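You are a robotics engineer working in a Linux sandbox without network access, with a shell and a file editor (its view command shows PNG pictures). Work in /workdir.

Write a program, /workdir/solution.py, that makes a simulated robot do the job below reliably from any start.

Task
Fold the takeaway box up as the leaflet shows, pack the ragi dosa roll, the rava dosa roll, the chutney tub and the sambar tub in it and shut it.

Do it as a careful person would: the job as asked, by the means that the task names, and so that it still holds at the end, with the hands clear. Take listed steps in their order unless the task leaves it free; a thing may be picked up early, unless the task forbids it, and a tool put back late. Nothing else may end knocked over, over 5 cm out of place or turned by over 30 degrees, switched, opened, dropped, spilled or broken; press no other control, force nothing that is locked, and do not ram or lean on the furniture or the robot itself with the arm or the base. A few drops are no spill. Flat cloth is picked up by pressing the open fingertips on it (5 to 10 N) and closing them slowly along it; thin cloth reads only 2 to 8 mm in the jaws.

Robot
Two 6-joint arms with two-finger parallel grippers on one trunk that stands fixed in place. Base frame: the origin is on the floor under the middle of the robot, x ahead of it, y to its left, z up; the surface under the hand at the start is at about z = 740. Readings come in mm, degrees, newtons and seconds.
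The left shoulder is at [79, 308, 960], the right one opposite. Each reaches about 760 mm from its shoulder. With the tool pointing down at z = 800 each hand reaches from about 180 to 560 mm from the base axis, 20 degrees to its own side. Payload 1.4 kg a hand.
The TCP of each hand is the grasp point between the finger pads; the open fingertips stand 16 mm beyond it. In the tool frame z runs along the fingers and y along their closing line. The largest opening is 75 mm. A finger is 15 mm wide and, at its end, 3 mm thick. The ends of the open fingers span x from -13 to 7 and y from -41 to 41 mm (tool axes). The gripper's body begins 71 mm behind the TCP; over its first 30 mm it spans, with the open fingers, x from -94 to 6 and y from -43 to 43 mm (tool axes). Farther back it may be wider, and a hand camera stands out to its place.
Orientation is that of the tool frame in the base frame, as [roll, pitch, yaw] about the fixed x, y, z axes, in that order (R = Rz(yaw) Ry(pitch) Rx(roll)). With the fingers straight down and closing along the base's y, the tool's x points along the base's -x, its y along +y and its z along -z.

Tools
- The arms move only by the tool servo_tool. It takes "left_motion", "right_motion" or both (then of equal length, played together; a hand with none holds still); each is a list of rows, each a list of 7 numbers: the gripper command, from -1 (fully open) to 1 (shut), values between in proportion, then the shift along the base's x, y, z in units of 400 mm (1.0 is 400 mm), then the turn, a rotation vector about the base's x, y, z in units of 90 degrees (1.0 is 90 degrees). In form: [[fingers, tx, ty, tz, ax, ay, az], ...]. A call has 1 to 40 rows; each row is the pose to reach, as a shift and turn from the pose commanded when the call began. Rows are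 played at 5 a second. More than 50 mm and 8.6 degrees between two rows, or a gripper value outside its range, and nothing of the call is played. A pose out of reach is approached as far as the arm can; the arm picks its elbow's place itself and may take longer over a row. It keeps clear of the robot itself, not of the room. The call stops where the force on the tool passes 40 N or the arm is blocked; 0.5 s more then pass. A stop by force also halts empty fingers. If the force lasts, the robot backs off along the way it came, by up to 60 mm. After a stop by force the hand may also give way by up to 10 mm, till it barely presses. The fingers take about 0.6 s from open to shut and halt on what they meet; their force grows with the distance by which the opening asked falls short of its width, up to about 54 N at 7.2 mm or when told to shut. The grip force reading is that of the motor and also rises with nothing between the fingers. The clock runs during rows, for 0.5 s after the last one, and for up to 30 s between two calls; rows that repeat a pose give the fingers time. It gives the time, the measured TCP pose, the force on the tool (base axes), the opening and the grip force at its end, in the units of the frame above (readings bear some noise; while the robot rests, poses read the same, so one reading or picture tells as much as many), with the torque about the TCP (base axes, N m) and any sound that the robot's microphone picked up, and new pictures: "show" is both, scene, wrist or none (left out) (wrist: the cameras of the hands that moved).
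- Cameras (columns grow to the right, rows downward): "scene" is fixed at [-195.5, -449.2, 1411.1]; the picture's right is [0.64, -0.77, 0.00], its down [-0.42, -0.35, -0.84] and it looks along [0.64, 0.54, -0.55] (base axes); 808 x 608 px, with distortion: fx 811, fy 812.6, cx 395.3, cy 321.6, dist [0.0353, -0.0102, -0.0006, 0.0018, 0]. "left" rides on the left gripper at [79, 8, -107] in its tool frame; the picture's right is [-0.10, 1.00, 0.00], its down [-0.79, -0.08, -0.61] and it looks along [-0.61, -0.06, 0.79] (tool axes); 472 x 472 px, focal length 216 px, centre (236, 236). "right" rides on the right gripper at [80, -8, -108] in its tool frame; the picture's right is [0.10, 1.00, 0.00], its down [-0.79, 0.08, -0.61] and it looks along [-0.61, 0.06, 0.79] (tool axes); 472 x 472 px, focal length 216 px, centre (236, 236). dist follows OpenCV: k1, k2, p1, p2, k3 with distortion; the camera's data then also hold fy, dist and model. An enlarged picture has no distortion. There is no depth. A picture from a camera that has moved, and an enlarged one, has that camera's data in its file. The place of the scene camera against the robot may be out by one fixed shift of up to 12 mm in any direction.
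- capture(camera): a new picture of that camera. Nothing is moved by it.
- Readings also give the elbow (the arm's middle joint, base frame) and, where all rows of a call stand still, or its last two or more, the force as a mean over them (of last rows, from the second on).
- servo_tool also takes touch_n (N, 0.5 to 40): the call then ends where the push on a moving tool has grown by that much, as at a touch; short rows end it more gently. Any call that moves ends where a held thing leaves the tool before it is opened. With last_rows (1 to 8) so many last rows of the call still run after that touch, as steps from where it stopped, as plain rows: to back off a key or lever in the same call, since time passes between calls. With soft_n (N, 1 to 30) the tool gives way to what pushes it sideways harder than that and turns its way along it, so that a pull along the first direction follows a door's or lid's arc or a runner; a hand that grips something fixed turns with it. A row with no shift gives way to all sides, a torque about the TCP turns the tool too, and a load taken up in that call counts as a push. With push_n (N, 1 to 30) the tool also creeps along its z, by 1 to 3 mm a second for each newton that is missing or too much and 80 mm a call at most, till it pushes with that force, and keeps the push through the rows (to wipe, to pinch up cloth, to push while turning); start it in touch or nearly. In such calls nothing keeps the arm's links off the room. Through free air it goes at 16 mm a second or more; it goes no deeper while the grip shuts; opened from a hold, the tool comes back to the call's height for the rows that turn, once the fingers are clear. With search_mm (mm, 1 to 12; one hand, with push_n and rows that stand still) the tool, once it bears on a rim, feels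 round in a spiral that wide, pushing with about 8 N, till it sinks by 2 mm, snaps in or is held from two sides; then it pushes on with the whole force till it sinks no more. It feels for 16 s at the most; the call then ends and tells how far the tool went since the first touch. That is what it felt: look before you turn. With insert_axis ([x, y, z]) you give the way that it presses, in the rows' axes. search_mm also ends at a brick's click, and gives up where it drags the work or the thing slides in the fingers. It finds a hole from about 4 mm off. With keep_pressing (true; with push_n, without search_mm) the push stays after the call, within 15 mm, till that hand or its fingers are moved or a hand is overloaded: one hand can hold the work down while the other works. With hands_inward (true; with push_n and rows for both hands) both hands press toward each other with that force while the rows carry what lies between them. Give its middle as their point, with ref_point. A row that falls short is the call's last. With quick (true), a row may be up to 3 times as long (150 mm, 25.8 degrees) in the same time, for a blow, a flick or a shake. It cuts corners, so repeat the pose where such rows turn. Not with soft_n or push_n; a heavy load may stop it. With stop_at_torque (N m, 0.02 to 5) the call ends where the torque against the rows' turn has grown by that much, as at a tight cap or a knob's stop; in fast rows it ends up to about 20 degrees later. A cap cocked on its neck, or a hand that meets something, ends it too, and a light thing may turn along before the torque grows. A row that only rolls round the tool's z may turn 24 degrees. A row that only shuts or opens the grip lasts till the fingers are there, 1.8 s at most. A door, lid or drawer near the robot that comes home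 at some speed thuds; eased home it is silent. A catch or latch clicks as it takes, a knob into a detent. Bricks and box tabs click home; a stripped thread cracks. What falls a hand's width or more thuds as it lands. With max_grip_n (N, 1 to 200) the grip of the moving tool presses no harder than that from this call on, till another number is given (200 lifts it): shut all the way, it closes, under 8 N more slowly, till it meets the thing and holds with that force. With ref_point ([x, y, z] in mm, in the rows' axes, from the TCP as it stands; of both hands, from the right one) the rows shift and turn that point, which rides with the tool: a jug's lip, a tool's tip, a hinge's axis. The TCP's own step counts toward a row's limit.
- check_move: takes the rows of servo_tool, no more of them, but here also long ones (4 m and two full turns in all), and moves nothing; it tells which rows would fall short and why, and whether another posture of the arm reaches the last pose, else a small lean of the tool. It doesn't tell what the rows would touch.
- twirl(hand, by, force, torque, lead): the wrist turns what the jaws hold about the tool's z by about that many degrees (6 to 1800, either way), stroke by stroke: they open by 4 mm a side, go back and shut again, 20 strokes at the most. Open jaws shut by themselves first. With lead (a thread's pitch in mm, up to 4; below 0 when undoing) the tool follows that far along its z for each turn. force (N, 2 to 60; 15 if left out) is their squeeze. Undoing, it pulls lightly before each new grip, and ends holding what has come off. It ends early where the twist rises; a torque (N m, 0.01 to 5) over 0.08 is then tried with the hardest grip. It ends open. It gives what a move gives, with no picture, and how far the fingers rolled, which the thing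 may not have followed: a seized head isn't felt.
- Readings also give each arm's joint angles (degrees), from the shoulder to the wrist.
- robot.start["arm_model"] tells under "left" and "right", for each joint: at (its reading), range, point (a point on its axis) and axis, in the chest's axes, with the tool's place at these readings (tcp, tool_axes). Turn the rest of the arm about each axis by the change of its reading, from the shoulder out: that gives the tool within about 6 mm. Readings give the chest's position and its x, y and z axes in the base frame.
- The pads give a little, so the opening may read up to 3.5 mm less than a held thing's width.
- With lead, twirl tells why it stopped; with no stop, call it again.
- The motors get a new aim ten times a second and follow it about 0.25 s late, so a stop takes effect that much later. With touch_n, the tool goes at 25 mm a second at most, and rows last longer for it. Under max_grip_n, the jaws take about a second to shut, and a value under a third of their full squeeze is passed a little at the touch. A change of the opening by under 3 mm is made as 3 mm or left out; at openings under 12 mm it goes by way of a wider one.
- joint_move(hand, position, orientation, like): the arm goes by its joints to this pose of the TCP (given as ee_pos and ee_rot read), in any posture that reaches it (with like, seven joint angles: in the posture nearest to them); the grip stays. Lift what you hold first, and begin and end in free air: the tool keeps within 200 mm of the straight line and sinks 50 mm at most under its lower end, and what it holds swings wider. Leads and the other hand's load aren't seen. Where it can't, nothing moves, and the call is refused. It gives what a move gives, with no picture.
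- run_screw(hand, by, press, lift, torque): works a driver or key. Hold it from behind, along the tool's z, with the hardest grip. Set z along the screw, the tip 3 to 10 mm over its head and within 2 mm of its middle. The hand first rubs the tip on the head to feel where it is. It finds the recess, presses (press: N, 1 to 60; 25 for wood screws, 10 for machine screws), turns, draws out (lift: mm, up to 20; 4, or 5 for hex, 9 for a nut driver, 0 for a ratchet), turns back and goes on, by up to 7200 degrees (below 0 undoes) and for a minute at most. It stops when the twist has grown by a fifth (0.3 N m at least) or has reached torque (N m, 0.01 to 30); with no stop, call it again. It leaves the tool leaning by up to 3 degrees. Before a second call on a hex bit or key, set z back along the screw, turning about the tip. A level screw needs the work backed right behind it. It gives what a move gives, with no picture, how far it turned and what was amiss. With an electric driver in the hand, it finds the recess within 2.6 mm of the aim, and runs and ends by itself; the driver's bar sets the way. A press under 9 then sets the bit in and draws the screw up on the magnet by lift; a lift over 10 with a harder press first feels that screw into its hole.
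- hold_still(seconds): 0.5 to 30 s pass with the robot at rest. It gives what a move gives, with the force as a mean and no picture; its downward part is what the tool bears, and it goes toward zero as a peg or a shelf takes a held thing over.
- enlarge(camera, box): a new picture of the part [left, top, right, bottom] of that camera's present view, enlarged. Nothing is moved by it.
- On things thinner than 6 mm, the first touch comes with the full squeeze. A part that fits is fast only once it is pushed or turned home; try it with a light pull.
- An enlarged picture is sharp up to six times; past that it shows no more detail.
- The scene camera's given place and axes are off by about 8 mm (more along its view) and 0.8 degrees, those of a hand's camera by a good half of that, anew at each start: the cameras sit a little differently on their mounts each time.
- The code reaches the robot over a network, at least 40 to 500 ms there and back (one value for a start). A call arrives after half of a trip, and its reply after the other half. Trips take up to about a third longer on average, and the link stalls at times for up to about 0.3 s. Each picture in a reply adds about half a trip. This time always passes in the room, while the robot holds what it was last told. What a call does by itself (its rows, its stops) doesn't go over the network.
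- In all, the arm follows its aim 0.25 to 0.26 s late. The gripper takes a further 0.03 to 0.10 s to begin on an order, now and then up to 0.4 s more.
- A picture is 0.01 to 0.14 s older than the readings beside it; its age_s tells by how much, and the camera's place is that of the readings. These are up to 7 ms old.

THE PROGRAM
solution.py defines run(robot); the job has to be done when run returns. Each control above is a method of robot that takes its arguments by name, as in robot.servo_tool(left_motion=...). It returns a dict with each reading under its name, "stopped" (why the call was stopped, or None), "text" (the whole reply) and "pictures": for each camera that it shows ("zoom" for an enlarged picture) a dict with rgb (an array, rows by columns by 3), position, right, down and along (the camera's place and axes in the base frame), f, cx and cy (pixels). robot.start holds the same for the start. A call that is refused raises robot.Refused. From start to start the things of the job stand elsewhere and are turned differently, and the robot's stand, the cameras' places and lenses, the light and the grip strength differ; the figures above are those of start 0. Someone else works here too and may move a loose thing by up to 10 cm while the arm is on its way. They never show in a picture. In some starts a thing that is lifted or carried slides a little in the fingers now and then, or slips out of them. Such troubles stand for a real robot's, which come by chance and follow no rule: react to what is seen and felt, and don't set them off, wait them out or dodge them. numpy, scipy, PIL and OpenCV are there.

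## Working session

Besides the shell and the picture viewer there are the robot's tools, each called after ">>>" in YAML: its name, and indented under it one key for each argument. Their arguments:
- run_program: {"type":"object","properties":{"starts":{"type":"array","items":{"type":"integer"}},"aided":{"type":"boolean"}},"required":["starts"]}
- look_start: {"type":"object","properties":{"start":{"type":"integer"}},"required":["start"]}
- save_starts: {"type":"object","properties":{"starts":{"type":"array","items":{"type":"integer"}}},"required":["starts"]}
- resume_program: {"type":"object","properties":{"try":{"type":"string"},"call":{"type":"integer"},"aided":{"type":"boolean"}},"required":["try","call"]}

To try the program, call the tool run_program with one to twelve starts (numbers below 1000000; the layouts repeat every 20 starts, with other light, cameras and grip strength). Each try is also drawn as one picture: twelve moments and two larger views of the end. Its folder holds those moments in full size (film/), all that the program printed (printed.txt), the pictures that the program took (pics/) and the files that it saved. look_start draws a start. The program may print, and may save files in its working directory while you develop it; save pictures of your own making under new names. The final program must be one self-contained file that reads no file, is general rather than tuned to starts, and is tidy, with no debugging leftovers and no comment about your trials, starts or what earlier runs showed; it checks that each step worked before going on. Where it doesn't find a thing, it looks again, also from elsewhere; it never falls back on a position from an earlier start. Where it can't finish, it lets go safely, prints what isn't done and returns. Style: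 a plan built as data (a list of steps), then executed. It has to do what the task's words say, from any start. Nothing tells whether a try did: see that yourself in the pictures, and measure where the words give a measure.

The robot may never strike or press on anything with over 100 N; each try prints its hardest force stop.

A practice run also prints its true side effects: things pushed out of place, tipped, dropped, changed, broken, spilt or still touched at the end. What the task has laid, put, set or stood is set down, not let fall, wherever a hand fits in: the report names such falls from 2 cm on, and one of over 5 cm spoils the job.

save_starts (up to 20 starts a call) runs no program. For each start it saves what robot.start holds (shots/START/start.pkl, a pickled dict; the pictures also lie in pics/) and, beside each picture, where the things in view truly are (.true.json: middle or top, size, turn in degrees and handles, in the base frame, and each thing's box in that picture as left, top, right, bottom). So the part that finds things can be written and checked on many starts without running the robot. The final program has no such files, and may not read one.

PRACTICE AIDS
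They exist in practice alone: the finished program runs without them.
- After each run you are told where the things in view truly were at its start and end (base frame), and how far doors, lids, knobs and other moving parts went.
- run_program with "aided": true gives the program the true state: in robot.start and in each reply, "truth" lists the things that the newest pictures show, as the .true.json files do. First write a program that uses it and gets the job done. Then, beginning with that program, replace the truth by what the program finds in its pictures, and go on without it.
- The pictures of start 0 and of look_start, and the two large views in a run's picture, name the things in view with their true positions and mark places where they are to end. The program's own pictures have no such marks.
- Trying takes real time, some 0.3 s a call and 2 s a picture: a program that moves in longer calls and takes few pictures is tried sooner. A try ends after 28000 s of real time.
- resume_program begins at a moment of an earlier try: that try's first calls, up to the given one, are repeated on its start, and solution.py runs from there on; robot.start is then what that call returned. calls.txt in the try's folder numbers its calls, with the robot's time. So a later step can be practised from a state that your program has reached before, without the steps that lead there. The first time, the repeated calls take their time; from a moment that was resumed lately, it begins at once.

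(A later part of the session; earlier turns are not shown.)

>>> run_program:
  starts: [65,70,72,68,61,69,78,62,63,67,79,71]
  aided: true

```text
start 65: the program ran to its end; ended at 1305 s after 651 calls; force stops 0; side effects: none; picture: runs/083_start65/film.png
truly, at the start (base frame, mm): takeaway box middle [407.0, 28.0, 741.0], turned 161.0 degrees; ragi dosa roll middle [550.0, -489.0, 756.0], turned -71.0 degrees; takeaway box inside top [406.0, 26.0, 743.0], turned 161.0 degrees; rava dosa roll middle [568.0, -547.0, 756.0], turned -74.0 degrees; chutney tub middle [325.0, 354.0, 754.0], turned 168.0 degrees; sambar tub middle [636.0, 238.0, 754.0], turned 30.0 degrees; takeaway box right side middle [295.0, 66.0, 741.0], turned to -0.0 degrees (shut 90.0, open 0.0); takeaway box left lid wing middle [428.0, -239.0, 741.0], turned to 0.0 degrees (shut 90.0, open 0.0); takeaway box right front ear middle [335.0, 182.0, 741.0], turned to 0.0 degrees (shut 90.0, open 0.0); takeaway box lid middle [328.0, -200.0, 741.0], turned to 0.0 degrees (shut 90.0, open 0.0); takeaway box lid flap middle [290.0, -308.0, 741.0], turned to 0.0 degrees (shut 90.0, open 0.0); takeaway box front wall middle [447.0, 144.0, 741.0], turned to 0.0 degrees (shut 90.0, open 0.0); takeaway box wall top middle [457.0, 172.0, 741.0], turned to 0.0 degrees (shut 90.0, open 0.0); takeaway box left back ear middle [478.0, -127.0, 742.0], turned to 0.0 degrees (shut 90.0, open 0.0); takeaway box back wall middle [366.0, -89.0, 741.0], turned to -0.0 degrees (shut 90.0, open 0.0); takeaway box inner wall middle [466.0, 200.0, 741.0], turned to 0.0 degrees (shut 90.0, open 0.0)
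truly, at the end (base frame, mm): takeaway box middle [358.0, 47.0, 741.0], turned -100.0 degrees; takeaway box left side middle [374.0, 138.0, 768.0], turned to 90.2 degrees (shut 90.0, open 0.0); takeaway box left lid wing middle [375.0, 134.0, 773.0], turned to 88.1 degrees (shut 90.0, open 0.0); steel dosa platter middle [559.0, -518.0, 744.0], turned -73.0 degrees; takeaway box wall top middle [266.0, 63.0, 794.0], turned to 90.8 degrees (shut 90.0, open 0.0); takeaway box lid flap middle [273.0, 62.0, 770.0], turned to 89.5 degrees (shut 90.0, open 0.0); takeaway box front wall middle [263.0, 64.0, 768.0], turned to 89.5 degrees (shut 90.0, open 0.0); takeaway box inner wall middle [270.0, 63.0, 768.0], turned to 88.4 degrees (shut 90.0, open 0.0); takeaway box lid middle [363.0, 47.0, 793.0], turned to 90.7 degrees (shut 90.0, open 0.0); takeaway box right side middle [343.0, -43.0, 768.0], turned to 89.3 degrees (shut 90.0, open 0.0); takeaway box right lid wing middle [345.0, -39.0, 773.0], turned to 88.0 degrees (shut 90.0, open 0.0); takeaway box back wall middle [454.0, 31.0, 768.0], turned to 90.0 degrees (shut 90.0, open 0.0)
truly, parts that move: takeaway box right side turns from 90 (shut) to 0 (open) degrees: -0 at the start, -0 to 161.6 on the way, 89.3 at the end; takeaway box left lid wing turns from 90 (shut) to 0 (open) degrees: 0 at the start, 0 to 136 on the way, 88.1 at the end; takeaway box right front ear turns from 90 (shut) to 0 (open) degrees: 0 at the start, -76.9 to 163 on the way, 89.6 at the end; takeaway box lid turns from 90 (shut) to 0 (open) degrees: 0 at the start, -1.6 to 90.7 on the way, 90.7 at the end; takeaway box lid flap turns from 90 (shut) to 0 (open) degrees: 0 at the start, -29.1 to 112.3 on the way, 89.5 at the end;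 takeaway box front wall turns from 90 (shut) to 0 (open) degrees: 0 at the start, 0 to 90.5 on the way, 89.5 at the end; takeaway box wall top turns from 90 (shut) to 0 (open) degrees: 0 at the start, 0 to 97.5 on the way, 90.8 at the end; takeaway box left back ear turns from 90 (shut) to 0 (open) degrees: 0 at the start, -78 to 150.7 on the way, 89.6 at the end
121s rs 92 (90) | 216s ls 89 (89) | 274s lbe 83 (83) | 334s lfe 86 (88) | 383s rfe 5 (7) | 439s rfe 90 (92) | 505s rbe 33 (33) | 556s rbe 90 (90) | 661s fw 87 (90) | 736s bw 44 (45) | 819s llw 75 (75) | 908s rlw 75 (75) | 963s lf 62 (61) | 1006s rdr -6 | rava dosa roll: the right hand has no free way
1068s rdr -1000 | 1121s rdr -6 | 1162s ct -1 | 1206s st -4 | 1249s l 95 (66) | 1305s l 90 (91) | The box is folded, packed and shut.

start 70: the program ran to its end; ended at 1556 s after 675 calls; force stops 0; side effects: none; picture: runs/083_start70/film.png
truly, at the start (base frame, mm): takeaway box middle [546.0, 139.0, 741.0], turned 147.0 degrees; ragi dosa roll middle [604.0, -279.0, 756.0], turned -106.0 degrees; takeaway box inside top [545.0, 138.0, 743.0], turned 147.0 degrees; rava dosa roll middle [586.0, -336.0, 756.0], turned -109.0 degrees; chutney tub middle [436.0, 447.0, 754.0], turned -157.0 degrees; sambar tub middle [661.0, 528.0, 754.0], turned -24.0 degrees; takeaway box right side middle [446.0, 203.0, 741.0], turned to 0.0 degrees (shut 90.0, open 0.0); takeaway box right back ear middle [380.0, 99.0, 741.0], turned to 0.0 degrees (shut 90.0, open 0.0); takeaway box right front ear middle [513.0, 306.0, 741.0], turned to -0.0 degrees (shut 90.0, open 0.0); takeaway box back wall middle [479.0, 35.0, 741.0], turned to -0.0 degrees (shut 90.0, open 0.0); takeaway box right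 lid wing middle [323.0, -9.0, 741.0], turned to 0.0 degrees (shut 90.0, open 0.0); takeaway box front wall middle [612.0, 243.0, 741.0], turned to -0.0 degrees (shut 90.0, open 0.0); steel dosa platter middle [595.0, -307.0, 744.0], turned -108.0 degrees; takeaway box wall top middle [629.0, 268.0, 741.0], turned to -0.0 degrees (shut 90.0, open 0.0); takeaway box lid middle [416.0, -64.0, 741.0], turned to 0.0 degrees (shut 90.0, open 0.0); takeaway box lid flap middle [354.0, -160.0, 741.0], turned to 0.0 degrees (shut 90.0, open 0.0)
truly, at the end (base frame, mm): takeaway box middle [374.0, 6.0, 741.0], turned -95.0 degrees; takeaway box left side middle [383.0, 97.0, 768.0], turned to 90.2 degrees (shut 90.0, open 0.0); takeaway box left lid wing middle [384.0, 93.0, 771.0], turned to 88.1 degrees (shut 90.0, open 0.0); takeaway box right side middle [366.0, -85.0, 768.0], turned to 89.4 degrees (shut 90.0, open 0.0); takeaway box right lid wing middle [368.0, -81.0, 771.0], turned to 88.0 degrees (shut 90.0, open 0.0); steel dosa platter middle [595.0, -307.0, 744.0], turned -108.0 degrees; takeaway box wall top middle [281.0, 15.0, 795.0], turned to 88.1 degrees (shut 90.0, open 0.0); takeaway box front wall middle [278.0, 15.0, 768.0], turned to 89.5 degrees (shut 90.0, open 0.0); takeaway box inner wall middle [285.0, 14.0, 769.0], turned to 91.1 degrees (shut 90.0, open 0.0); takeaway box lid flap middle [288.0, 14.0, 768.0], turned to 89.3 degrees (shut 90.0, open 0.0); takeaway box lid middle [379.0, 6.0, 792.0], turned to 91.0 degrees (shut 90.0, open 0.0)
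truly, parts that move: takeaway box right side turns from 90 (shut) to 0 (open) degrees: 0 at the start, 0 to 161.5 on the way, 89.4 at the end; takeaway box right back ear turns from 90 (shut) to 0 (open) degrees: 0 at the start, -78.9 to 161.9 on the way, 92.2 at the end; takeaway box right front ear turns from 90 (shut) to 0 (open) degrees: -0 at the start, -78 to 162.7 on the way, 89.6 at the end; takeaway box back wall turns from 90 (shut) to 0 (open) degrees: -0 at the start, -2.9 to 90.5 on the way, 90.5 at the end; takeaway box right lid wing turns from 90 (shut) to 0 (open) degrees: 0 at the start, 0 to 128.3 on the way, 88 at the end; takeaway box front wall turns from 90 (shut) to 0 (open) degrees: -0 at the start, -0 to 90.7 on the way, 89.5 at the end; takeaway box wall top turns from 90 (shut) to 0 (open) degrees: -0 at the start, -0 to 98.3 on the way, 88.1 at the end; takeaway box lid turns from 90 (shut) to 0 (open) degrees: 0 at the start, -1.6 to 91 on the way, 91 at the end
176s rs 93 (92) | 288s ls 92 (91) | 369s lfe 83 (86) | 434s lbe 88 (87) | 506s rfe 4 (6) | 567s rfe 89 (92) | 640s rbe 38 (38) | 699s rbe 90 (90) | 820s fw 88 (90) | 906s bw 45 (44) | 1000s llw 78 (78) | 1079s rlw 72 (70) | 1170s lf 71 (69) | 1236s rdr -8 | 1305s rdr -3 | 1365s ct -1 | 1443s st -3 | 1492s l 95 (66) | 1556s l 89 (91) | The box is folded, packed and shut.

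start 72: the program ran to its end; ended at 1573 s after 772 calls; force stops 0; side effects: parcel roll broken; picture: runs/083_start72/film.png
truly, at the start (base frame, mm): takeaway box middle [393.0, 252.0, 741.0], turned 178.0 degrees; ragi dosa roll middle [677.0, -238.0, 756.0], turned -45.0 degrees; takeaway box inside top [393.0, 250.0, 743.0], turned 178.0 degrees; rava dosa roll middle [718.0, -282.0, 756.0], turned -48.0 degrees; chutney tub middle [636.0, 567.0, 754.0], turned 77.0 degrees; sambar tub middle [352.0, 560.0, 754.0], turned -38.0 degrees; takeaway box right lid wing middle [277.0, 11.0, 741.0], turned to 0.0 degrees (shut 90.0, open 0.0); takeaway box lid middle [385.0, 11.0, 741.0], turned to 0.0 degrees (shut 90.0, open 0.0); takeaway box lid flap middle [381.0, -103.0, 741.0], turned to 0.0 degrees (shut 90.0, open 0.0); takeaway box right side middle [275.0, 256.0, 741.0], turned to 0.0 degrees (shut 90.0, open 0.0); takeaway box right back ear middle [271.0, 133.0, 741.0], turned to 0.0 degrees (shut 90.0, open 0.0); takeaway box right front ear middle [279.0, 378.0, 741.0], turned to -0.0 degrees (shut 90.0, open 0.0); takeaway box back wall middle [389.0, 129.0, 741.0], turned to -0.0 degrees (shut 90.0, open 0.0); takeaway box front wall middle [397.0, 375.0, 741.0], turned to -0.0 degrees (shut 90.0, open 0.0); takeaway box wall top middle [398.0, 405.0, 741.0], turned to -0.0 degrees (shut 90.0, open 0.0); takeaway box left lid wing middle [493.0, 4.0, 741.0], turned to 0.0 degrees (shut 90.0, open 0.0)
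truly, at the end (base frame, mm): takeaway box middle [387.0, 6.0, 741.0], turned -93.0 degrees; takeaway box left lid wing middle [395.0, 93.0, 778.0], turned to 88.5 degrees (shut 90.0, open 0.0); takeaway box left side middle [392.0, 96.0, 768.0], turned to 91.3 degrees (shut 90.0, open 0.0); takeaway box right lid wing middle [385.0, -82.0, 778.0], turned to 88.5 degrees (shut 90.0, open 0.0); takeaway box right side middle [382.0, -85.0, 768.0], turned to 91.3 degrees (shut 90.0, open 0.0); takeaway box wall top middle [294.0, 11.0, 795.0], turned to 87.5 degrees (shut 90.0, open 0.0); takeaway box lid flap middle [302.0, 10.0, 781.0], turned to 89.2 degrees (shut 90.0, open 0.0); takeaway box front wall middle [290.0, 11.0, 768.0], turned to 89.5 degrees (shut 90.0, open 0.0); takeaway box inner wall middle [297.0, 10.0, 769.0], turned to 91.7 degrees (shut 90.0, open 0.0); takeaway box lid middle [394.0, 5.0, 799.0], turned to 89.9 degrees (shut 90.0, open 0.0); steel dosa platter middle [700.0, -260.0, 744.0], turned -48.0 degrees
truly, parts that move: takeaway box right lid wing turns from 90 (shut) to 0 (open) degrees: 0 at the start, -1.3 to 142.4 on the way, 88.5 at the end; takeaway box lid turns from 90 (shut) to 0 (open) degrees: 0 at the start, -1.5 to 91.1 on the way, 89.9 at the end; takeaway box lid flap turns from 90 (shut) to 0 (open) degrees: 0 at the start, -28.5 to 111.8 on the way, 89.2 at the end; takeaway box right side turns from 90 (shut) to 0 (open) degrees: 0 at the start, 0 to 161.4 on the way, 91.3 at the end; takeaway box right back ear turns from 90 (shut) to 0 (open) degrees: 0 at the start, -78.9 to 159.1 on the way, 89.5 at the end; takeaway box right front ear turns from 90 (shut) to 0 (open) degrees: -0 at the start, -78.8 to 162.7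 on the way, 89.6 at the end; takeaway box back wall turns from 90 (shut) to 0 (open) degrees: -0 at the start, -2.9 to 90.5 on the way, 87.4 at the end; takeaway box front wall turns from 90 (shut) to 0 (open) degrees: -0 at the start, -0 to 90.8 on the way, 89.5 at the end
153s rs 88 (88) | 246s ls 87 (88) | 303s lbe 78 (78) | 362s lfe 84 (87) | 411s lbe 81 (81) | 496s lbe 81 (81) | 565s lbe 81 (81) | 616s rbe 42 (42) | 668s rbe 89 (88) | 717s rfe 15 (14) | 771s rfe 90 (91) | 873s fw 87 (90) | 948s bw 50 (48) | 1023s llw 72 (75) | 1100s rlw 77 (73) | 1156s lf 64 (60) | 1203s rdr -7 | 1249s rdr -15 | 1289s rdr -5 | 1364s ct -1 | 1408s st -3 | 1453s l 49 (44) | 1516s l 90 (72) | 1573s l 88 (90) | The box is folded, packed and shut.

start 68: the program ran to its end; ended at 1802 s after 828 calls; force stops 0; side effects: none; picture: runs/083_start68/film.png
truly, at the start (base frame, mm): takeaway box middle [393.0, 65.0, 741.0], turned 16.0 degrees; ragi dosa roll middle [433.0, -387.0, 756.0], turned 12.0 degrees; takeaway box inside top [393.0, 67.0, 743.0], turned 16.0 degrees; rava dosa roll middle [492.0, -377.0, 756.0], turned 9.0 degrees; chutney tub middle [346.0, 513.0, 754.0], turned -39.0 degrees; sambar tub middle [551.0, 339.0, 754.0], turned -77.0 degrees; takeaway box left front ear middle [314.0, -85.0, 741.0], turned to -0.0 degrees (shut 90.0, open 0.0); takeaway box wall top middle [436.0, -82.0, 741.0], turned to -0.0 degrees (shut 90.0, open 0.0); takeaway box front wall middle [428.0, -53.0, 741.0], turned to -0.0 degrees (shut 90.0, open 0.0); takeaway box inner wall middle [444.0, -110.0, 741.0], turned to -0.0 degrees (shut 90.0, open 0.0); takeaway box lid flap middle [294.0, 406.0, 741.0], turned to 0.0 degrees (shut 90.0,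 open 0.0); takeaway box left side middle [280.0, 32.0, 741.0], turned to 0.0 degrees (shut 90.0, open 0.0); takeaway box right front ear middle [541.0, -19.0, 741.0], turned to -0.0 degrees (shut 90.0, open 0.0); takeaway box right lid wing middle [429.0, 331.0, 741.0], turned to 0.0 degrees (shut 90.0, open 0.0); takeaway box lid middle [326.0, 297.0, 741.0], turned to 0.0 degrees (shut 90.0, open 0.0); takeaway box left back ear middle [246.0, 150.0, 741.0], turned to 0.0 degrees (shut 90.0, open 0.0)
truly, at the end (base frame, mm): takeaway box middle [363.0, 26.0, 741.0], turned -104.0 degrees; steel dosa platter middle [463.0, -382.0, 744.0], turned 10.0 degrees; takeaway box left side middle [386.0, 115.0, 768.0], turned to 89.2 degrees (shut 90.0, open 0.0); takeaway box left lid wing middle [386.0, 111.0, 774.0], turned to 87.9 degrees (shut 90.0, open 0.0); takeaway box wall top middle [272.0, 49.0, 795.0], turned to 87.4 degrees (shut 90.0, open 0.0); takeaway box lid flap middle [280.0, 47.0, 773.0], turned to 89.8 degrees (shut 90.0, open 0.0); takeaway box front wall middle [269.0, 50.0, 768.0], turned to 89.5 degrees (shut 90.0, open 0.0); takeaway box right side middle [340.0, -63.0, 768.0], turned to 89.6 degrees (shut 90.0, open 0.0); takeaway box inner wall middle [276.0, 48.0, 769.0], turned to 91.8 degrees (shut 90.0, open 0.0); takeaway box right lid wing middle [343.0, -59.0, 774.0], turned to 88.0 degrees (shut 90.0, open 0.0); takeaway box lid middle [368.0, 25.0, 795.0], turned to 90.2 degrees (shut 90.0, open 0.0); takeaway box back wall middle [457.0, 2.0, 768.0], turned to 89.6 degrees (shut 90.0, open 0.0)
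truly, parts that move: takeaway box left front ear turns from 90 (shut) to 0 (open) degrees: -0 at the start, -75.6 to 162.6 on the way, 89.6 at the end; takeaway box wall top turns from 90 (shut) to 0 (open) degrees: -0 at the start, -0.1 to 97.5 on the way, 87.4 at the end; takeaway box front wall turns from 90 (shut) to 0 (open) degrees: -0 at the start, -0 to 90.5 on the way, 89.5 at the end; takeaway box inner wall turns from 90 (shut) to 0 (open) degrees: -0 at the start, -0 to 110.2 on the way, 91.8 at the end; takeaway box lid flap turns from 90 (shut) to 0 (open) degrees: 0 at the start, -39.3 to 117.5 on the way, 89.8 at the end; takeaway box left side turns from 90 (shut) to 0 (open) degrees: 0 at the start, 0 to 161.2 on the way, 89.2 at the end; takeaway box right front ear turns from 90 (shut) to 0 (open) degrees: -0 at the start, -72.5 to 161.2 on the way, 89.6 at the end; takeaway box right lid wing turns from 90 (shut) to 0 (open) degrees: 0 at the start, 0 to 131.4 on the way, 88 at the end
left side: the finger slipped off the wall's edge
151s ls -1 (0) | 225s ls 91 (90) | 322s rs 90 (90) | 381s rfe 87 (90) | 441s rbe 88 (86) | 490s lfe 5 (9) | 546s lfe 91 (91) | 612s lbe 30 (31) | 665s lbe 90 (90) | 791s fw 88 (90) | 895s bw 44 (45) | 981s llw 55 (55) | 1037s llw 81 (81) | 1115s rlw 55 (54) | 1200s rlw 75 (73) | 1259s lf 64 (65) | 1345s rdr -1 | 1420s rdr -6 | chutney tub: the chutney tub is not where it was
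1463s ct -1000 | 1548s ct -3 | 1620s st -1 | 1682s l 100 (66) | lid: the box is not where it was
1742s l 55 (55) | 1802s l 89 (90) | The box is folded, packed and shut.

start 61: the program ran to its end; ended at 1858 s after 841 calls; force stops 0; side effects: none; picture: runs/083_start61/film.png
truly, at the start (base frame, mm): takeaway box middle [394.0, -75.0, 741.0], turned 168.0 degrees; ragi dosa roll middle [465.0, -486.0, 756.0], turned -59.0 degrees; takeaway box inside top [394.0, -77.0, 743.0], turned 168.0 degrees; rava dosa roll middle [494.0, -539.0, 756.0], turned -62.0 degrees; chutney tub middle [604.0, 433.0, 754.0], turned -16.0 degrees; sambar tub middle [348.0, 245.0, 754.0], turned -173.0 degrees; takeaway box right front ear middle [304.0, 69.0, 741.0], turned to -0.0 degrees (shut 90.0, open 0.0); takeaway box lid middle [344.0, -311.0, 741.0], turned to 0.0 degrees (shut 90.0, open 0.0); takeaway box back wall middle [369.0, -196.0, 741.0], turned to -0.0 degrees (shut 90.0, open 0.0); takeaway box right lid wing middle [238.0, -292.0, 741.0], turned to 0.0 degrees (shut 90.0, open 0.0); takeaway box right back ear middle [253.0, -171.0, 741.0], turned to 0.0 degrees (shut 90.0, open 0.0); takeaway box right side middle [278.0, -51.0, 741.0], turned to 0.0 degrees (shut 90.0, open 0.0); takeaway box front wall middle [419.0, 46.0, 741.0], turned to -0.0 degrees (shut 90.0, open 0.0); takeaway box wall top middle [425.0, 75.0, 741.0], turned to -0.0 degrees (shut 90.0, open 0.0); takeaway box inner wall middle [431.0, 104.0, 741.0], turned to -0.0 degrees (shut 90.0, open 0.0); takeaway box left lid wing middle [449.0, -337.0, 741.0], turned to 0.0 degrees (shut 90.0, open 0.0)
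truly, at the end (base frame, mm): takeaway box middle [373.0, 4.0, 741.0], turned -92.0 degrees; steel dosa platter middle [480.0, -512.0, 744.0], turned -61.0 degrees; takeaway box right side middle [370.0, -87.0, 768.0], turned to 90.3 degrees (shut 90.0, open 0.0); takeaway box left side middle [377.0, 96.0, 768.0], turned to 90.3 degrees (shut 90.0, open 0.0); takeaway box right lid wing middle [372.0, -83.0, 772.0], turned to 88.1 degrees (shut 90.0, open 0.0); takeaway box left lid wing middle [378.0, 92.0, 772.0], turned to 88.1 degrees (shut 90.0, open 0.0); takeaway box wall top middle [280.0, 8.0, 794.0], turned to 94.6 degrees (shut 90.0, open 0.0); takeaway box lid flap middle [287.0, 7.0, 769.0], turned to 89.5 degrees (shut 90.0, open 0.0); takeaway box front wall middle [277.0, 8.0, 768.0], turned to 89.5 degrees (shut 90.0, open 0.0); takeaway box inner wall middle [284.0, 8.0, 768.0], turned to 84.6 degrees (shut 90.0, open 0.0); takeaway box lid middle [378.0, 4.0, 793.0], turned to 90.7 degrees (shut 90.0, open 0.0)
truly, parts that move: takeaway box right front ear turns from 90 (shut) to 0 (open) degrees: -0 at the start, -73.9 to 161.8 on the way, 89.6 at the end; takeaway box lid turns from 90 (shut) to 0 (open) degrees: 0 at the start, -1.6 to 90.7 on the way, 90.7 at the end; takeaway box back wall turns from 90 (shut) to 0 (open) degrees: -0 at the start, -0.8 to 90.5 on the way, 90.2 at the end; takeaway box right lid wing turns from 90 (shut) to 0 (open) degrees: 0 at the start, -1.4 to 136.1 on the way, 88.1 at the end; takeaway box right back ear turns from 90 (shut) to 0 (open) degrees: 0 at the start, -78.9 to 162.3 on the way, 90 at the end; takeaway box right side turns from 90 (shut) to 0 (open) degrees: 0 at the start, 0 to 161.4 on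 the way, 90.3 at the end; takeaway box front wall turns from 90 (shut) to 0 (open) degrees: -0 at the start, -0 to 90.5 on the way, 89.5 at the end; takeaway box wall top turns from 90 (shut) to 0 (open) degrees: -0 at the start, -0 to 97.5 on the way, 94.6 at the end
118s ls 89 (88) | right side: the finger rode over the wall's edge
197s rs -4 (0) | 264s rs 89 (88) | 319s rfe 89 (90) | 375s lbe 87 (86) | 447s lfe 82 (86) | 494s rbe 12 (11) | 546s rbe 92 (90) | 592s lfe 92 (92) | 690s fw 88 (90) | 761s bw 45 (45) | 835s llw 43 (40) | 892s rlw 48 (49) | 960s rlw 77 (76) | 1058s llw 79 (75) | 1152s lf 56 (58) | 1251s lf 59 (60) | 1358s lf 66 (65) | 1462s rdr -5 | 1534s rdr -2 | 1617s ct -4 | 1724s st -2 | 1806s l 98 (67) | 1858s l 90 (91) | The box is folded, packed and shut.

start 69: the program ran to its end; ended at 1504 s after 728 calls; force stops 0; side effects: none; picture: runs/083_start69/film.png
truly, at the start (base frame, mm): takeaway box middle [339.0, 168.0, 741.0], turned -162.0 degrees; ragi dosa roll middle [402.0, -346.0, 756.0], turned 172.0 degrees; takeaway box inside top [339.0, 166.0, 743.0], turned -162.0 degrees; rava dosa roll middle [343.0, -336.0, 756.0], turned 169.0 degrees; chutney tub middle [482.0, 536.0, 754.0], turned -151.0 degrees; sambar tub middle [568.0, 475.0, 754.0], turned -89.0 degrees; steel dosa platter middle [372.0, -341.0, 744.0], turned 170.0 degrees; takeaway box front wall middle [301.0, 285.0, 741.0], turned to -0.0 degrees (shut 90.0, open 0.0); takeaway box wall top middle [292.0, 314.0, 741.0], turned to -0.0 degrees (shut 90.0, open 0.0); takeaway box inner wall middle [283.0, 342.0, 741.0], turned to -0.0 degrees (shut 90.0, open 0.0); takeaway box left front ear middle [414.0, 321.0, 741.0], turned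 to -0.0 degrees (shut 90.0, open 0.0); takeaway box right front ear middle [189.0, 248.0, 741.0], turned to -0.0 degrees (shut 90.0, open 0.0); takeaway box left side middle [451.0, 204.0, 741.0], turned to 0.0 degrees (shut 90.0, open 0.0); takeaway box right side middle [226.0, 132.0, 741.0], turned to 0.0 degrees (shut 90.0, open 0.0); takeaway box back wall middle [377.0, 50.0, 741.0], turned to -0.0 degrees (shut 90.0, open 0.0); takeaway box lid flap middle [448.0, -170.0, 741.0], turned to 0.0 degrees (shut 90.0, open 0.0)
truly, at the end (base frame, mm): takeaway box inside top [339.0, -92.0, 743.0], turned -55.0 degrees; steel dosa platter middle [372.0, -341.0, 744.0], turned 170.0 degrees; takeaway box wall top middle [260.0, -146.0, 795.0], turned to 87.9 degrees (shut 90.0, open 0.0); takeaway box right side middle [389.0, -169.0, 768.0], turned to 89.4 degrees (shut 90.0, open 0.0); takeaway box front wall middle [258.0, -148.0, 768.0], turned to 89.5 degrees (shut 90.0, open 0.0); takeaway box right lid wing middle [389.0, -164.0, 771.0], turned to 88.0 degrees (shut 90.0, open 0.0); takeaway box inner wall middle [263.0, -144.0, 769.0], turned to 91.3 degrees (shut 90.0, open 0.0); takeaway box lid flap middle [266.0, -142.0, 768.0], turned to 88.7 degrees (shut 90.0, open 0.0); takeaway box lid middle [341.0, -90.0, 792.0], turned to 91.5 degrees (shut 90.0, open 0.0); takeaway box left lid wing middle [289.0, -20.0, 771.0], turned to 88.0 degrees (shut 90.0, open 0.0); takeaway box left side middle [285.0, -18.0, 768.0], turned to 89.5 degrees (shut 90.0, open 0.0); takeaway box back wall middle [417.0, -38.0, 768.0], turned to 89.9 degrees (shut 90.0, open 0.0)
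truly, parts that move: takeaway box front wall turns from 90 (shut) to 0 (open) degrees: -0 at the start, -0 to 90.5 on the way, 89.5 at the end; takeaway box wall top turns from 90 (shut) to 0 (open) degrees: -0 at the start, -0 to 97.5 on the way, 87.9 at the end; takeaway box inner wall turns from 90 (shut) to 0 (open) degrees: -0 at the start, -0 to 108.5 on the way, 91.3 at the end; takeaway box left front ear turns from 90 (shut) to 0 (open) degrees: -0 at the start, -78.8 to 160.5 on the way, 89.6 at the end; takeaway box right front ear turns from 90 (shut) to 0 (open) degrees: -0 at the start, -77.4 to 160.7 on the way, 89.6 at the end; takeaway box left side turns from 90 (shut) to 0 (open) degrees: 0 at the start, 0 to 161.6 on the way, 89.5 at the end; takeaway box right side turns from 90 (shut) to 0 (open) degrees: 0 at the start, 0 to 161.6 on the way, 89.4 at the end; takeaway box back wall turns from 90 (shut) to 0 (open) degrees: -0 at the start, -1.1 to 90.5 on the way, 89.9 at the end
132s ls 89 (90) | right side: the finger rode over the wall's edge
222s rs -1 (0) | 298s rs 90 (90) | 358s rfe 84 (89) | 413s lbe 70 (70) | 469s lbe 83 (83) | 539s lfe 6 (5) | 597s lfe 89 (91) | 664s rbe 39 (39) | 719s rbe 93 (90) | 829s fw 87 (90) | 890s bw 44 (44) | 971s llw 79 (78) | 1051s rlw 72 (70) | 1122s lf 69 (68) | 1166s rdr -4 | 1207s rdr -1 | 1252s ct -0 | 1295s st -1 | 1340s l 99 (65) | lid: the box is not where it was
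1418s l 47 (47) | 1504s l 88 (92) | The box is folded, packed and shut.

start 78: the program ran to its end; ended at 1314 s after 644 calls; force stops 0; side effects: none; picture: runs/083_start78/film.png
truly, at the start (base frame, mm): takeaway box middle [391.0, 151.0, 741.0], turned 148.0 degrees; ragi dosa roll middle [405.0, -401.0, 756.0], turned -173.0 degrees; takeaway box inside top [390.0, 150.0, 743.0], turned 148.0 degrees; rava dosa roll middle [345.0, -406.0, 756.0], turned -176.0 degrees; chutney tub middle [389.0, 494.0, 754.0], turned 30.0 degrees; sambar tub middle [556.0, 358.0, 754.0], turned -9.0 degrees; steel dosa platter middle [375.0, -404.0, 744.0], turned -175.0 degrees; takeaway box right front ear middle [357.0, 318.0, 741.0], turned to -0.0 degrees (shut 90.0, open 0.0); takeaway box right side middle [291.0, 214.0, 741.0], turned to 0.0 degrees (shut 90.0, open 0.0); takeaway box lid flap middle [200.0, -148.0, 741.0], turned to 0.0 degrees (shut 90.0, open 0.0); takeaway box inner wall middle [489.0, 305.0, 741.0], turned to -0.0 degrees (shut 90.0, open 0.0); takeaway box left lid wing middle [350.0, -113.0, 741.0], turned to 0.0 degrees (shut 90.0, open 0.0); takeaway box wall top middle [473.0, 280.0, 741.0], turned to -0.0 degrees (shut 90.0, open 0.0); takeaway box front wall middle [457.0, 255.0, 741.0], turned to -0.0 degrees (shut 90.0, open 0.0); takeaway box lid middle [261.0, -53.0, 741.0], turned to 0.0 degrees (shut 90.0, open 0.0)
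truly, at the end (base frame, mm): steel dosa platter middle [375.0, -404.0, 744.0], turned -175.0 degrees; takeaway box right side middle [369.0, -117.0, 768.0], turned to 89.6 degrees (shut 90.0, open 0.0); takeaway box right lid wing middle [370.0, -113.0, 772.0], turned to 88.0 degrees (shut 90.0, open 0.0); takeaway box left side middle [348.0, 65.0, 768.0], turned to 89.4 degrees (shut 90.0, open 0.0); takeaway box left lid wing middle [350.0, 62.0, 772.0], turned to 88.0 degrees (shut 90.0, open 0.0); takeaway box wall top middle [266.0, -37.0, 795.0], turned to 86.8 degrees (shut 90.0, open 0.0); takeaway box front wall middle [262.0, -37.0, 768.0], turned to 89.5 degrees (shut 90.0, open 0.0); takeaway box inner wall middle [269.0, -36.0, 769.0], turned to 92.5 degrees (shut 90.0, open 0.0); takeaway box lid flap middle [273.0, -36.0, 769.0], turned to 89.8 degrees (shut 90.0, open 0.0); takeaway box lid middle [363.0, -25.0, 793.0], turned to 90.5 degrees (shut 90.0, open 0.0)
truly, parts that move: takeaway box right front ear turns from 90 (shut) to 0 (open) degrees: -0 at the start, -71.9 to 161.8 on the way, 89.6 at the end; takeaway box right side turns from 90 (shut) to 0 (open) degrees: 0 at the start, 0 to 160.9 on the way, 89.6 at the end; takeaway box lid flap turns from 90 (shut) to 0 (open) degrees: 0 at the start, -33.7 to 110.2 on the way, 89.8 at the end; takeaway box inner wall turns from 90 (shut) to 0 (open) degrees: -0 at the start, -0 to 110.4 on the way, 92.5 at the end; takeaway box left lid wing turns from 90 (shut) to 0 (open) degrees: 0 at the start, 0 to 136.7 on the way, 88 at the end; takeaway box wall top turns from 90 (shut) to 0 (open) degrees: -0 at the start, -0 to 97.7 on the way, 86.8 at the end; takeaway box front wall turns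 from 90 (shut) to 0 (open) degrees: -0 at the start, -0 to 90.5 on the way, 89.5 at the end; takeaway box lid turns from 90 (shut) to 0 (open) degrees: 0 at the start, -1.5 to 90.5 on the way, 90.5 at the end
126s rs 89 (89) | 221s ls 89 (89) | 280s rfe 86 (90) | 337s lbe 80 (80) | 394s lbe 90 (93) | 471s lfe 86 (88) | 524s rbe 36 (36) | 578s rbe 92 (90) | 688s fw 88 (90) | 749s bw 45 (45) | 831s rlw 77 (77) | 909s llw 76 (75) | 967s lf 60 (60) | 1010s rdr -4 | 1054s rdr -2 | chutney tub: stopped in row 5 (left hand): the held thing left the tool; the commanded pose is now the measured one
1111s ct -1000 | 1162s ct -2 | 1212s st -1 | 1257s l 100 (67) | 1314s l 89 (90) | The box is folded, packed and shut.

start 62: the program ran to its end; ended at 570 s after 327 calls; force stops 0; side effects: none; picture: runs/083_start62/film.png
truly, at the start (base frame, mm): takeaway box middle [365.0, -91.0, 741.0], turned 154.0 degrees; ragi dosa roll middle [380.0, -554.0, 756.0], turned 34.0 degrees; takeaway box inside top [364.0, -93.0, 743.0], turned 154.0 degrees; rava dosa roll middle [431.0, -522.0, 756.0], turned 31.0 degrees; chutney tub middle [482.0, 344.0, 754.0], turned -144.0 degrees; sambar tub middle [394.0, 253.0, 754.0], turned -94.0 degrees; takeaway box back wall middle [312.0, -202.0, 741.0], turned to -0.0 degrees (shut 90.0, open 0.0); takeaway box right front ear middle [311.0, 70.0, 741.0], turned to -0.0 degrees (shut 90.0, open 0.0); takeaway box right side middle [258.0, -40.0, 741.0], turned to 0.0 degrees (shut 90.0, open 0.0); takeaway box left back ear middle [419.0, -253.0, 741.0], turned to 0.0 degrees (shut 90.0, open 0.0); takeaway box lid middle [261.0, -309.0, 741.0], turned to 0.0 degrees (shut 90.0, open 0.0); takeaway box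 right back ear middle [206.0, -151.0, 741.0], turned to 0.0 degrees (shut 90.0, open 0.0); takeaway box left lid wing middle [357.0, -359.0, 741.0], turned to 0.0 degrees (shut 90.0, open 0.0); takeaway box front wall middle [418.0, 20.0, 741.0], turned to -0.0 degrees (shut 90.0, open 0.0); takeaway box left side middle [472.0, -142.0, 741.0], turned to 0.0 degrees (shut 90.0, open 0.0); takeaway box wall top middle [431.0, 47.0, 741.0], turned to -0.0 degrees (shut 90.0, open 0.0)
truly, at the end (base frame, mm): takeaway box middle [384.0, -25.0, 741.0], turned 155.0 degrees; ragi dosa roll middle [380.0, -554.0, 756.0], turned 34.0 degrees; takeaway box inside top [383.0, -27.0, 743.0], turned 155.0 degrees; rava dosa roll middle [431.0, -522.0, 756.0], turned 31.0 degrees; chutney tub middle [482.0, 344.0, 754.0], turned -144.0 degrees; sambar tub middle [394.0, 253.0, 754.0], turned -94.0 degrees; takeaway box lid flap middle [236.0, -348.0, 742.0], turned to 0.0 degrees (shut 90.0, open 0.0); takeaway box left lid wing middle [380.0, -293.0, 742.0], turned to 0.0 degrees (shut 90.0, open 0.0); takeaway box lid middle [283.0, -245.0, 742.0], turned to -0.0 degrees (shut 90.0, open 0.0); steel dosa platter middle [406.0, -538.0, 744.0], turned 32.0 degrees; takeaway box right lid wing middle [184.0, -203.0, 742.0], turned to 0.0 degrees (shut 90.0, open 0.0); takeaway box left back ear middle [436.0, -177.0, 768.0], turned to -39.4 degrees (shut 90.0, open 0.0); takeaway box back wall middle [332.0, -137.0, 742.0], turned to 0.0 degrees (shut 90.0, open 0.0); takeaway box right front ear middle [328.0, 135.0, 742.0], turned to 0.2 degrees (shut 90.0, open 0.0); takeaway box right back ear middle [225.0, -87.0, 742.0], turned to 0.1 degrees (shut 90.0, open 0.0);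 takeaway box inner wall middle [460.0, 141.0, 742.0], turned to -0.0 degrees (shut 90.0, open 0.0)
truly, parts that move: takeaway box back wall turns from 90 (shut) to 0 (open) degrees: -0 at the start, -0 to 0.1 on the way, 0 at the end; takeaway box right front ear turns from 90 (shut) to 0 (open) degrees: -0 at the start, -0 to 0.3 on the way, 0.2 at the end; takeaway box right side turns from 90 (shut) to 0 (open) degrees: 0 at the start, 0 to 2.8 on the way, 0.9 at the end; takeaway box left back ear turns from 90 (shut) to 0 (open) degrees: 0 at the start, -78.8 to 0.2 on the way, -39.4 at the end; takeaway box lid turns from 90 (shut) to 0 (open) degrees: 0 at the start, -0.1 to 0 on the way, -0 at the end; takeaway box right back ear turns from 90 (shut) to 0 (open) degrees: 0 at the start, 0 to 0.2 on the way, 0.1 at the end; takeaway box left lid wing turns from 90 (shut) to 0 (open) degrees: 0 at the start, 0 to 0 on the way, 0 at the end; takeaway box front wall turns from 90 (shut) to 0 (open) degrees: -0 at the start, -0 to 0.2 on the way, 0.1 at the end
right side: the finger rode over the wall's edge
139s rs -1 (0) | right side: the finger rode over the wall's edge
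199s rs -0 (0) | right side: the finger rode over the wall's edge
268s rs -1 (0) | right side: the finger rode over the wall's edge
334s rs -0 (0) | right side: the finger slipped off the wall's edge
412s rs -1 (0) | right side: the finger slipped off the wall's edge
490s rs 1 (1) | 570s ls 89 (89) | Stopped, as it did not come out as it should. Not done: stand the side walls up; fold the four ears in; roll the front wall over the ears; raise the back wall and the lid; fold the lid's wings; fold the lid's flap; pack the ragi dosa roll; pack the rava dosa roll; pack the chutney tub; pack the sambar tub; lower the lid, wings inside; shut the lid, flap inside

start 63: the program ran to its end; ended at 1866 s after 879 calls; force stops 1, the hardest at 40 N; side effects: none; picture: runs/083_start63/film.png
truly, at the start (base frame, mm): takeaway box middle [340.0, 75.0, 741.0], turned 151.0 degrees; ragi dosa roll middle [341.0, -335.0, 756.0], turned -50.0 degrees; takeaway box inside top [339.0, 74.0, 743.0], turned 151.0 degrees; rava dosa roll middle [378.0, -382.0, 756.0], turned -53.0 degrees; chutney tub middle [217.0, 432.0, 754.0], turned -82.0 degrees; sambar tub middle [522.0, 582.0, 754.0], turned 162.0 degrees; steel dosa platter middle [360.0, -358.0, 744.0], turned -52.0 degrees; takeaway box right front ear middle [297.0, 240.0, 741.0], turned to -0.0 degrees (shut 90.0, open 0.0); takeaway box front wall middle [400.0, 182.0, 741.0], turned to -0.0 degrees (shut 90.0, open 0.0); takeaway box wall top middle [415.0, 208.0, 741.0], turned to -0.0 degrees (shut 90.0, open 0.0); takeaway box inner wall middle [429.0, 234.0, 741.0], turned to -0.0 degrees (shut 90.0, open 0.0); takeaway box right side middle [237.0, 133.0, 741.0], turned to 0.0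 degrees (shut 90.0, open 0.0); takeaway box lid flap middle [166.0, -234.0, 741.0], turned to 0.0 degrees (shut 90.0, open 0.0); takeaway box left front ear middle [503.0, 124.0, 741.0], turned to -0.0 degrees (shut 90.0, open 0.0); takeaway box left lid wing middle [314.0, -191.0, 741.0], turned to 0.0 degrees (shut 90.0, open 0.0); takeaway box left side middle [443.0, 17.0, 741.0], turned to 0.0 degrees (shut 90.0, open 0.0)
truly, at the end (base frame, mm): takeaway box middle [365.0, 45.0, 741.0], turned -98.0 degrees; steel dosa platter middle [360.0, -358.0, 744.0], turned -52.0 degrees; takeaway box left side middle [378.0, 136.0, 768.0], turned to 91.0 degrees (shut 90.0, open 0.0); takeaway box left lid wing middle [379.0, 132.0, 772.0], turned to 88.2 degrees (shut 90.0, open 0.0); takeaway box wall top middle [273.0, 58.0, 795.0], turned to 88.0 degrees (shut 90.0, open 0.0); takeaway box lid flap middle [280.0, 57.0, 770.0], turned to 89.4 degrees (shut 90.0, open 0.0); takeaway box front wall middle [269.0, 58.0, 768.0], turned to 89.5 degrees (shut 90.0, open 0.0); takeaway box inner wall middle [277.0, 57.0, 769.0], turned to 91.2 degrees (shut 90.0, open 0.0); takeaway box lid middle [370.0, 45.0, 793.0], turned to 90.7 degrees (shut 90.0, open 0.0); takeaway box right side middle [353.0, -46.0, 768.0], turned to 89.3 degrees (shut 90.0, open 0.0); takeaway box right lid wing middle [355.0, -42.0, 772.0], turned to 88.0 degrees (shut 90.0, open 0.0); takeaway box back wall middle [461.0, 33.0, 768.0], turned to 89.9 degrees (shut 90.0, open 0.0)
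truly, parts that move: takeaway box right front ear turns from 90 (shut) to 0 (open) degrees: -0 at the start, -75.4 to 162.3 on the way, 89.6 at the end; takeaway box front wall turns from 90 (shut) to 0 (open) degrees: -0 at the start, -0 to 90.5 on the way, 89.5 at the end; takeaway box wall top turns from 90 (shut) to 0 (open) degrees: -0 at the start, -0 to 97.4 on the way, 88 at the end; takeaway box inner wall turns from 90 (shut) to 0 (open) degrees: -0 at the start, -0 to 110.4 on the way, 91.2 at the end; takeaway box right side turns from 90 (shut) to 0 (open) degrees: 0 at the start, 0 to 161 on the way, 89.3 at the end; takeaway box lid flap turns from 90 (shut) to 0 (open) degrees: 0 at the start, -28.3 to 111.9 on the way, 89.4 at the end; takeaway box left front ear turns from 90 (shut) to 0 (open) degrees: -0 at the start, -78.8 to 157 on the way, 89.6 at the end; takeaway box left lid wing turns from 90 (shut) to 0 (open) degrees: 0 at the start, 0 to 136.9 on the way, 88.2 at the end
123s ls 89 (89) | right side: the finger rode over the wall's edge
198s rs -1 (0) | right side: the finger rode over the wall's edge
262s rs 0 (0) | right side: the finger slipped off the wall's edge
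335s rs 2 (0) | right side: stopped in row 3 (right hand): the force on the tool passed its limit at 40 N (the readings are from after the stop); the commanded pose is now the measured one
397s rs 2 (0) | right side: the finger rode over the wall's edge
458s rs 2 (0) | 545s rs 92 (90) | 604s rfe 86 (86) | 660s lbe 79 (80) | 716s lbe 91 (92) | 792s lfe 88 (88) | 862s rbe 41 (42) | 918s rbe 88 (90) | 1027s fw 90 (90) | 1140s bw 43 (45) | 1244s llw 50 (44) | 1320s llw 79 (76) | 1415s rlw 79 (78) | 1472s lf 61 (61) | 1515s rdr -4 | 1557s rdr -2 | 1608s ct -2 | sambar tub: the sambar tub is not where it was
1654s st -1000 | 1727s st -7 | 1771s l 88 (65) | lid: the box is not where it was
1806s l 65 (65) | 1866s l 90 (91) | The box is folded, packed and shut.

start 67: the program ran to its end; ended at 1723 s after 797 calls; force stops 0; side effects: none; picture: runs/083_start67/film.png
truly, at the start (base frame, mm): takeaway box middle [327.0, 103.0, 741.0], turned 169.0 degrees; ragi dosa roll middle [580.0, -230.0, 756.0], turned -153.0 degrees; takeaway box inside top [326.0, 102.0, 743.0], turned 169.0 degrees; rava dosa roll middle [525.0, -256.0, 756.0], turned -156.0 degrees; chutney tub middle [352.0, 462.0, 754.0], turned 136.0 degrees; sambar tub middle [599.0, 492.0, 754.0], turned 129.0 degrees; takeaway box front wall middle [350.0, 224.0, 741.0], turned to -0.0 degrees (shut 90.0, open 0.0); takeaway box wall top middle [356.0, 254.0, 741.0], turned to -0.0 degrees (shut 90.0, open 0.0); takeaway box inner wall middle [361.0, 283.0, 741.0], turned to -0.0 degrees (shut 90.0, open 0.0); takeaway box right front ear middle [234.0, 246.0, 741.0], turned to -0.0 degrees (shut 90.0, open 0.0); takeaway box left front ear middle [466.0, 201.0, 741.0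], turned to -0.0 degrees (shut 90.0, open 0.0); takeaway box right side middle [211.0, 126.0, 741.0], turned to 0.0 degrees (shut 90.0, open 0.0); takeaway box lid flap middle [260.0, -245.0, 741.0], turned to 0.0 degrees (shut 90.0, open 0.0); takeaway box left side middle [443.0, 81.0, 741.0], turned to 0.0 degrees (shut 90.0, open 0.0); takeaway box back wall middle [303.0, -18.0, 741.0], turned to -0.0 degrees (shut 90.0, open 0.0); takeaway box left lid wing middle [387.0, -157.0, 741.0], turned to 0.0 degrees (shut 90.0, open 0.0)
truly, at the end (base frame, mm): takeaway box middle [349.0, 4.0, 741.0], turned -97.0 degrees; takeaway box left side middle [360.0, 95.0, 768.0], turned to 91.1 degrees (shut 90.0, open 0.0); takeaway box left lid wing middle [362.0, 91.0, 772.0], turned to 88.2 degrees (shut 90.0, open 0.0); steel dosa platter middle [553.0, -243.0, 744.0], turned -155.0 degrees; takeaway box right side middle [339.0, -87.0, 768.0], turned to 89.4 degrees (shut 90.0, open 0.0); takeaway box right lid wing middle [342.0, -83.0, 772.0], turned to 88.0 degrees (shut 90.0, open 0.0); takeaway box wall top middle [256.0, 15.0, 795.0], turned to 90.3 degrees (shut 90.0, open 0.0); takeaway box lid flap middle [264.0, 14.0, 770.0], turned to 87.8 degrees (shut 90.0, open 0.0); takeaway box front wall middle [253.0, 16.0, 768.0], turned to 89.5 degrees (shut 90.0, open 0.0); takeaway box inner wall middle [260.0, 15.0, 768.0], turned to 88.9 degrees (shut 90.0, open 0.0); takeaway box lid middle [355.0, 4.0, 793.0], turned to 92.2 degrees (shut 90.0, open 0.0); leaflet middle [669.0, 196.0, 873.0], turned -94.0 degrees; takeaway box back wall middle [446.0, -7.0, 768.0], turned to 88.7 degrees (shut 90.0, open 0.0)
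truly, parts that move: takeaway box front wall turns from 90 (shut) to 0 (open) degrees: -0 at the start, -0.1 to 90.5 on the way, 89.5 at the end; takeaway box wall top turns from 90 (shut) to 0 (open) degrees: -0 at the start, -0 to 98.4 on the way, 90.3 at the end; takeaway box inner wall turns from 90 (shut) to 0 (open) degrees: -0 at the start, -0 to 111.7 on the way, 88.9 at the end; takeaway box right front ear turns from 90 (shut) to 0 (open) degrees: -0 at the start, -77.1 to 162.2 on the way, 89.6 at the end; takeaway box left front ear turns from 90 (shut) to 0 (open) degrees: -0 at the start, -78.9 to 156.4 on the way, 89.6 at the end; takeaway box right side turns from 90 (shut) to 0 (open) degrees: 0 at the start, 0 to 161.7 on the way, 89.4 at the end; takeaway box lid flap turns from 90 (shut) to 0 (open) degrees: 0 at the start, -28.8 to 112.9 on the way, 87.8 at the end; takeaway box left side turns from 90 (shut) to 0 (open) degrees: 0 at the start, 0 to 161.7 on the way, 91.1 at the end
138s ls 91 (91) | right side: the finger rode over the wall's edge
227s rs 0 (0) | right side: the finger slipped off the wall's edge
310s rs -0 (0) | right side: the finger rode over the wall's edge
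394s rs 0 (0) | right side: the finger slipped off the wall's edge
477s rs 1 (1) | 575s rs 92 (90) | 638s rfe 88 (91) | 698s lbe 84 (83) | 778s lfe 85 (89) | 856s rbe 50 (50) | 932s rbe 92 (89) | 1066s fw 87 (90) | 1152s bw 45 (46) | 1240s llw 75 (75) | 1334s rlw 79 (79) | 1416s lf 63 (63) | 1469s rdr -7 | 1518s rdr -2 | 1565s ct -2 | 1615s st -5 | 1663s l 97 (67) | 1723s l 89 (92) | The box is folded, packed and shut.

start 79: the program ran to its end; ended at 1979 s after 879 calls; force stops 0; side effects: none; picture: runs/083_start79/film.png
truly, at the start (base frame, mm): takeaway box middle [349.0, 138.0, 741.0], turned 173.0 degrees; ragi dosa roll middle [309.0, -444.0, 756.0], turned 100.0 degrees; takeaway box inside top [349.0, 136.0, 743.0], turned 173.0 degrees; rava dosa roll middle [301.0, -384.0, 756.0], turned 97.0 degrees; chutney tub middle [538.0, 378.0, 754.0], turned 66.0 degrees; sambar tub middle [231.0, 498.0, 754.0], turned -67.0 degrees; steel dosa platter middle [305.0, -414.0, 744.0], turned 98.0 degrees; takeaway box inner wall middle [372.0, 319.0, 741.0], turned to -0.0 degrees (shut 90.0, open 0.0); takeaway box lid flap middle [303.0, -214.0, 741.0], turned to 0.0 degrees (shut 90.0, open 0.0); takeaway box wall top middle [369.0, 290.0, 741.0], turned to -0.0 degrees (shut 90.0, open 0.0); takeaway box right front ear middle [248.0, 275.0, 741.0], turned to -0.0 degrees (shut 90.0, open 0.0); takeaway box front wall middle [365.0, 260.0, 741.0], turned to -0.0 degrees (shut 90.0, open 0.0); takeaway box left lid wing middle [424.0, -119.0, 741.0], turned to 0.0 degrees (shut 90.0, open 0.0); takeaway box left front ear middle [482.0, 244.0, 741.0], turned to -0.0 degrees (shut 90.0, open 0.0); takeaway box lid middle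 [318.0, -101.0, 741.0], turned to 0.0 degrees (shut 90.0, open 0.0)
truly, at the end (base frame, mm): takeaway box middle [386.0, 0.0, 741.0], turned -98.0 degrees; ragi dosa roll middle [378.0, -57.0, 755.0], turned 82.0 degrees; takeaway box inside top [387.0, 0.0, 743.0], turned -98.0 degrees; rava dosa roll middle [386.0, -9.0, 755.0], turned 81.0 degrees; steel dosa platter middle [305.0, -414.0, 744.0], turned 98.0 degrees; takeaway box left lid wing middle [402.0, 87.0, 825.0], turned to 87.8 degrees (shut 90.0, open 0.0); takeaway box left side middle [399.0, 91.0, 768.0], turned to 89.7 degrees (shut 90.0, open 0.0); takeaway box right lid wing middle [377.0, -87.0, 825.0], turned to 87.7 degrees (shut 90.0, open 0.0); takeaway box right side middle [373.0, -91.0, 768.0], turned to 89.7 degrees (shut 90.0, open 0.0); takeaway box lid flap middle [307.0, 12.0, 877.0], turned to 63.0 degrees (shut 90.0, open 0.0); takeaway box wall top middle [293.0, 14.0, 795.0], turned to 90.4 degrees (shut 90.0, open 0.0); takeaway box front wall middle [290.0, 14.0, 768.0], turned to 89.5 degrees (shut 90.0, open 0.0); takeaway box inner wall middle [297.0, 13.0, 768.0], turned to 88.9 degrees (shut 90.0, open 0.0); takeaway box lid middle [403.0, -2.0, 842.0], turned to 58.7 degrees (shut 90.0, open 0.0)
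truly, parts that move: takeaway box inner wall turns from 90 (shut) to 0 (open) degrees: -0 at the start, -0 to 107 on the way, 88.9 at the end; takeaway box lid flap turns from 90 (shut) to 0 (open) degrees: 0 at the start, -25.7 to 114.1 on the way, 63 at the end; takeaway box wall top turns from 90 (shut) to 0 (open) degrees: -0 at the start, -0.1 to 98.2 on the way, 90.4 at the end; takeaway box right front ear turns from 90 (shut) to 0 (open) degrees: -0 at the start, -73.2 to 161.6 on the way, 89.6 at the end; takeaway box front wall turns from 90 (shut) to 0 (open) degrees: -0 at the start, -0 to 90.5 on the way, 89.5 at the end; takeaway box left lid wing turns from 90 (shut) to 0 (open) degrees: 0 at the start, 0 to 141.6 on the way, 87.8 at the end; takeaway box left front ear turns from 90 (shut) to 0 (open) degrees: -0 at the start, -78.7 to 158.1 on the way, 89.6 at the end; takeaway box lid turns from 90 (shut) to 0 (open) degrees: 0 at the start, -1.6 to 76 on the way, 58.7 at the end
194s rs 90 (89) | 295s ls 91 (90) | 358s lfe 86 (89) | 411s rfe 7 (10) | 470s rfe 87 (91) | 532s lbe 85 (87) | 602s rbe 34 (33) | 658s rbe 94 (90) | front wall: the finger jams against the front
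743s fw 3 (3) | 845s fw 89 (90) | 910s bw 42 (45) | left lid wing: the box is not where it was
994s llw -4 (0) | 1057s llw 80 (79) | 1145s rlw 55 (53) | right lid wing: the box is not where it was
1220s rlw 58 (53) | 1330s rlw 72 (72) | 1430s lf 68 (63) | 1473s rdr -2 | 1516s rdr -3 | 1564s ct -3 | 1609s st -3 | 1673s l 87 (65) | lid: the box is not where it was
1735s l 62 (61) | lid: the box is not where it was
1796s l 61 (60) | lid: the box is not where it was
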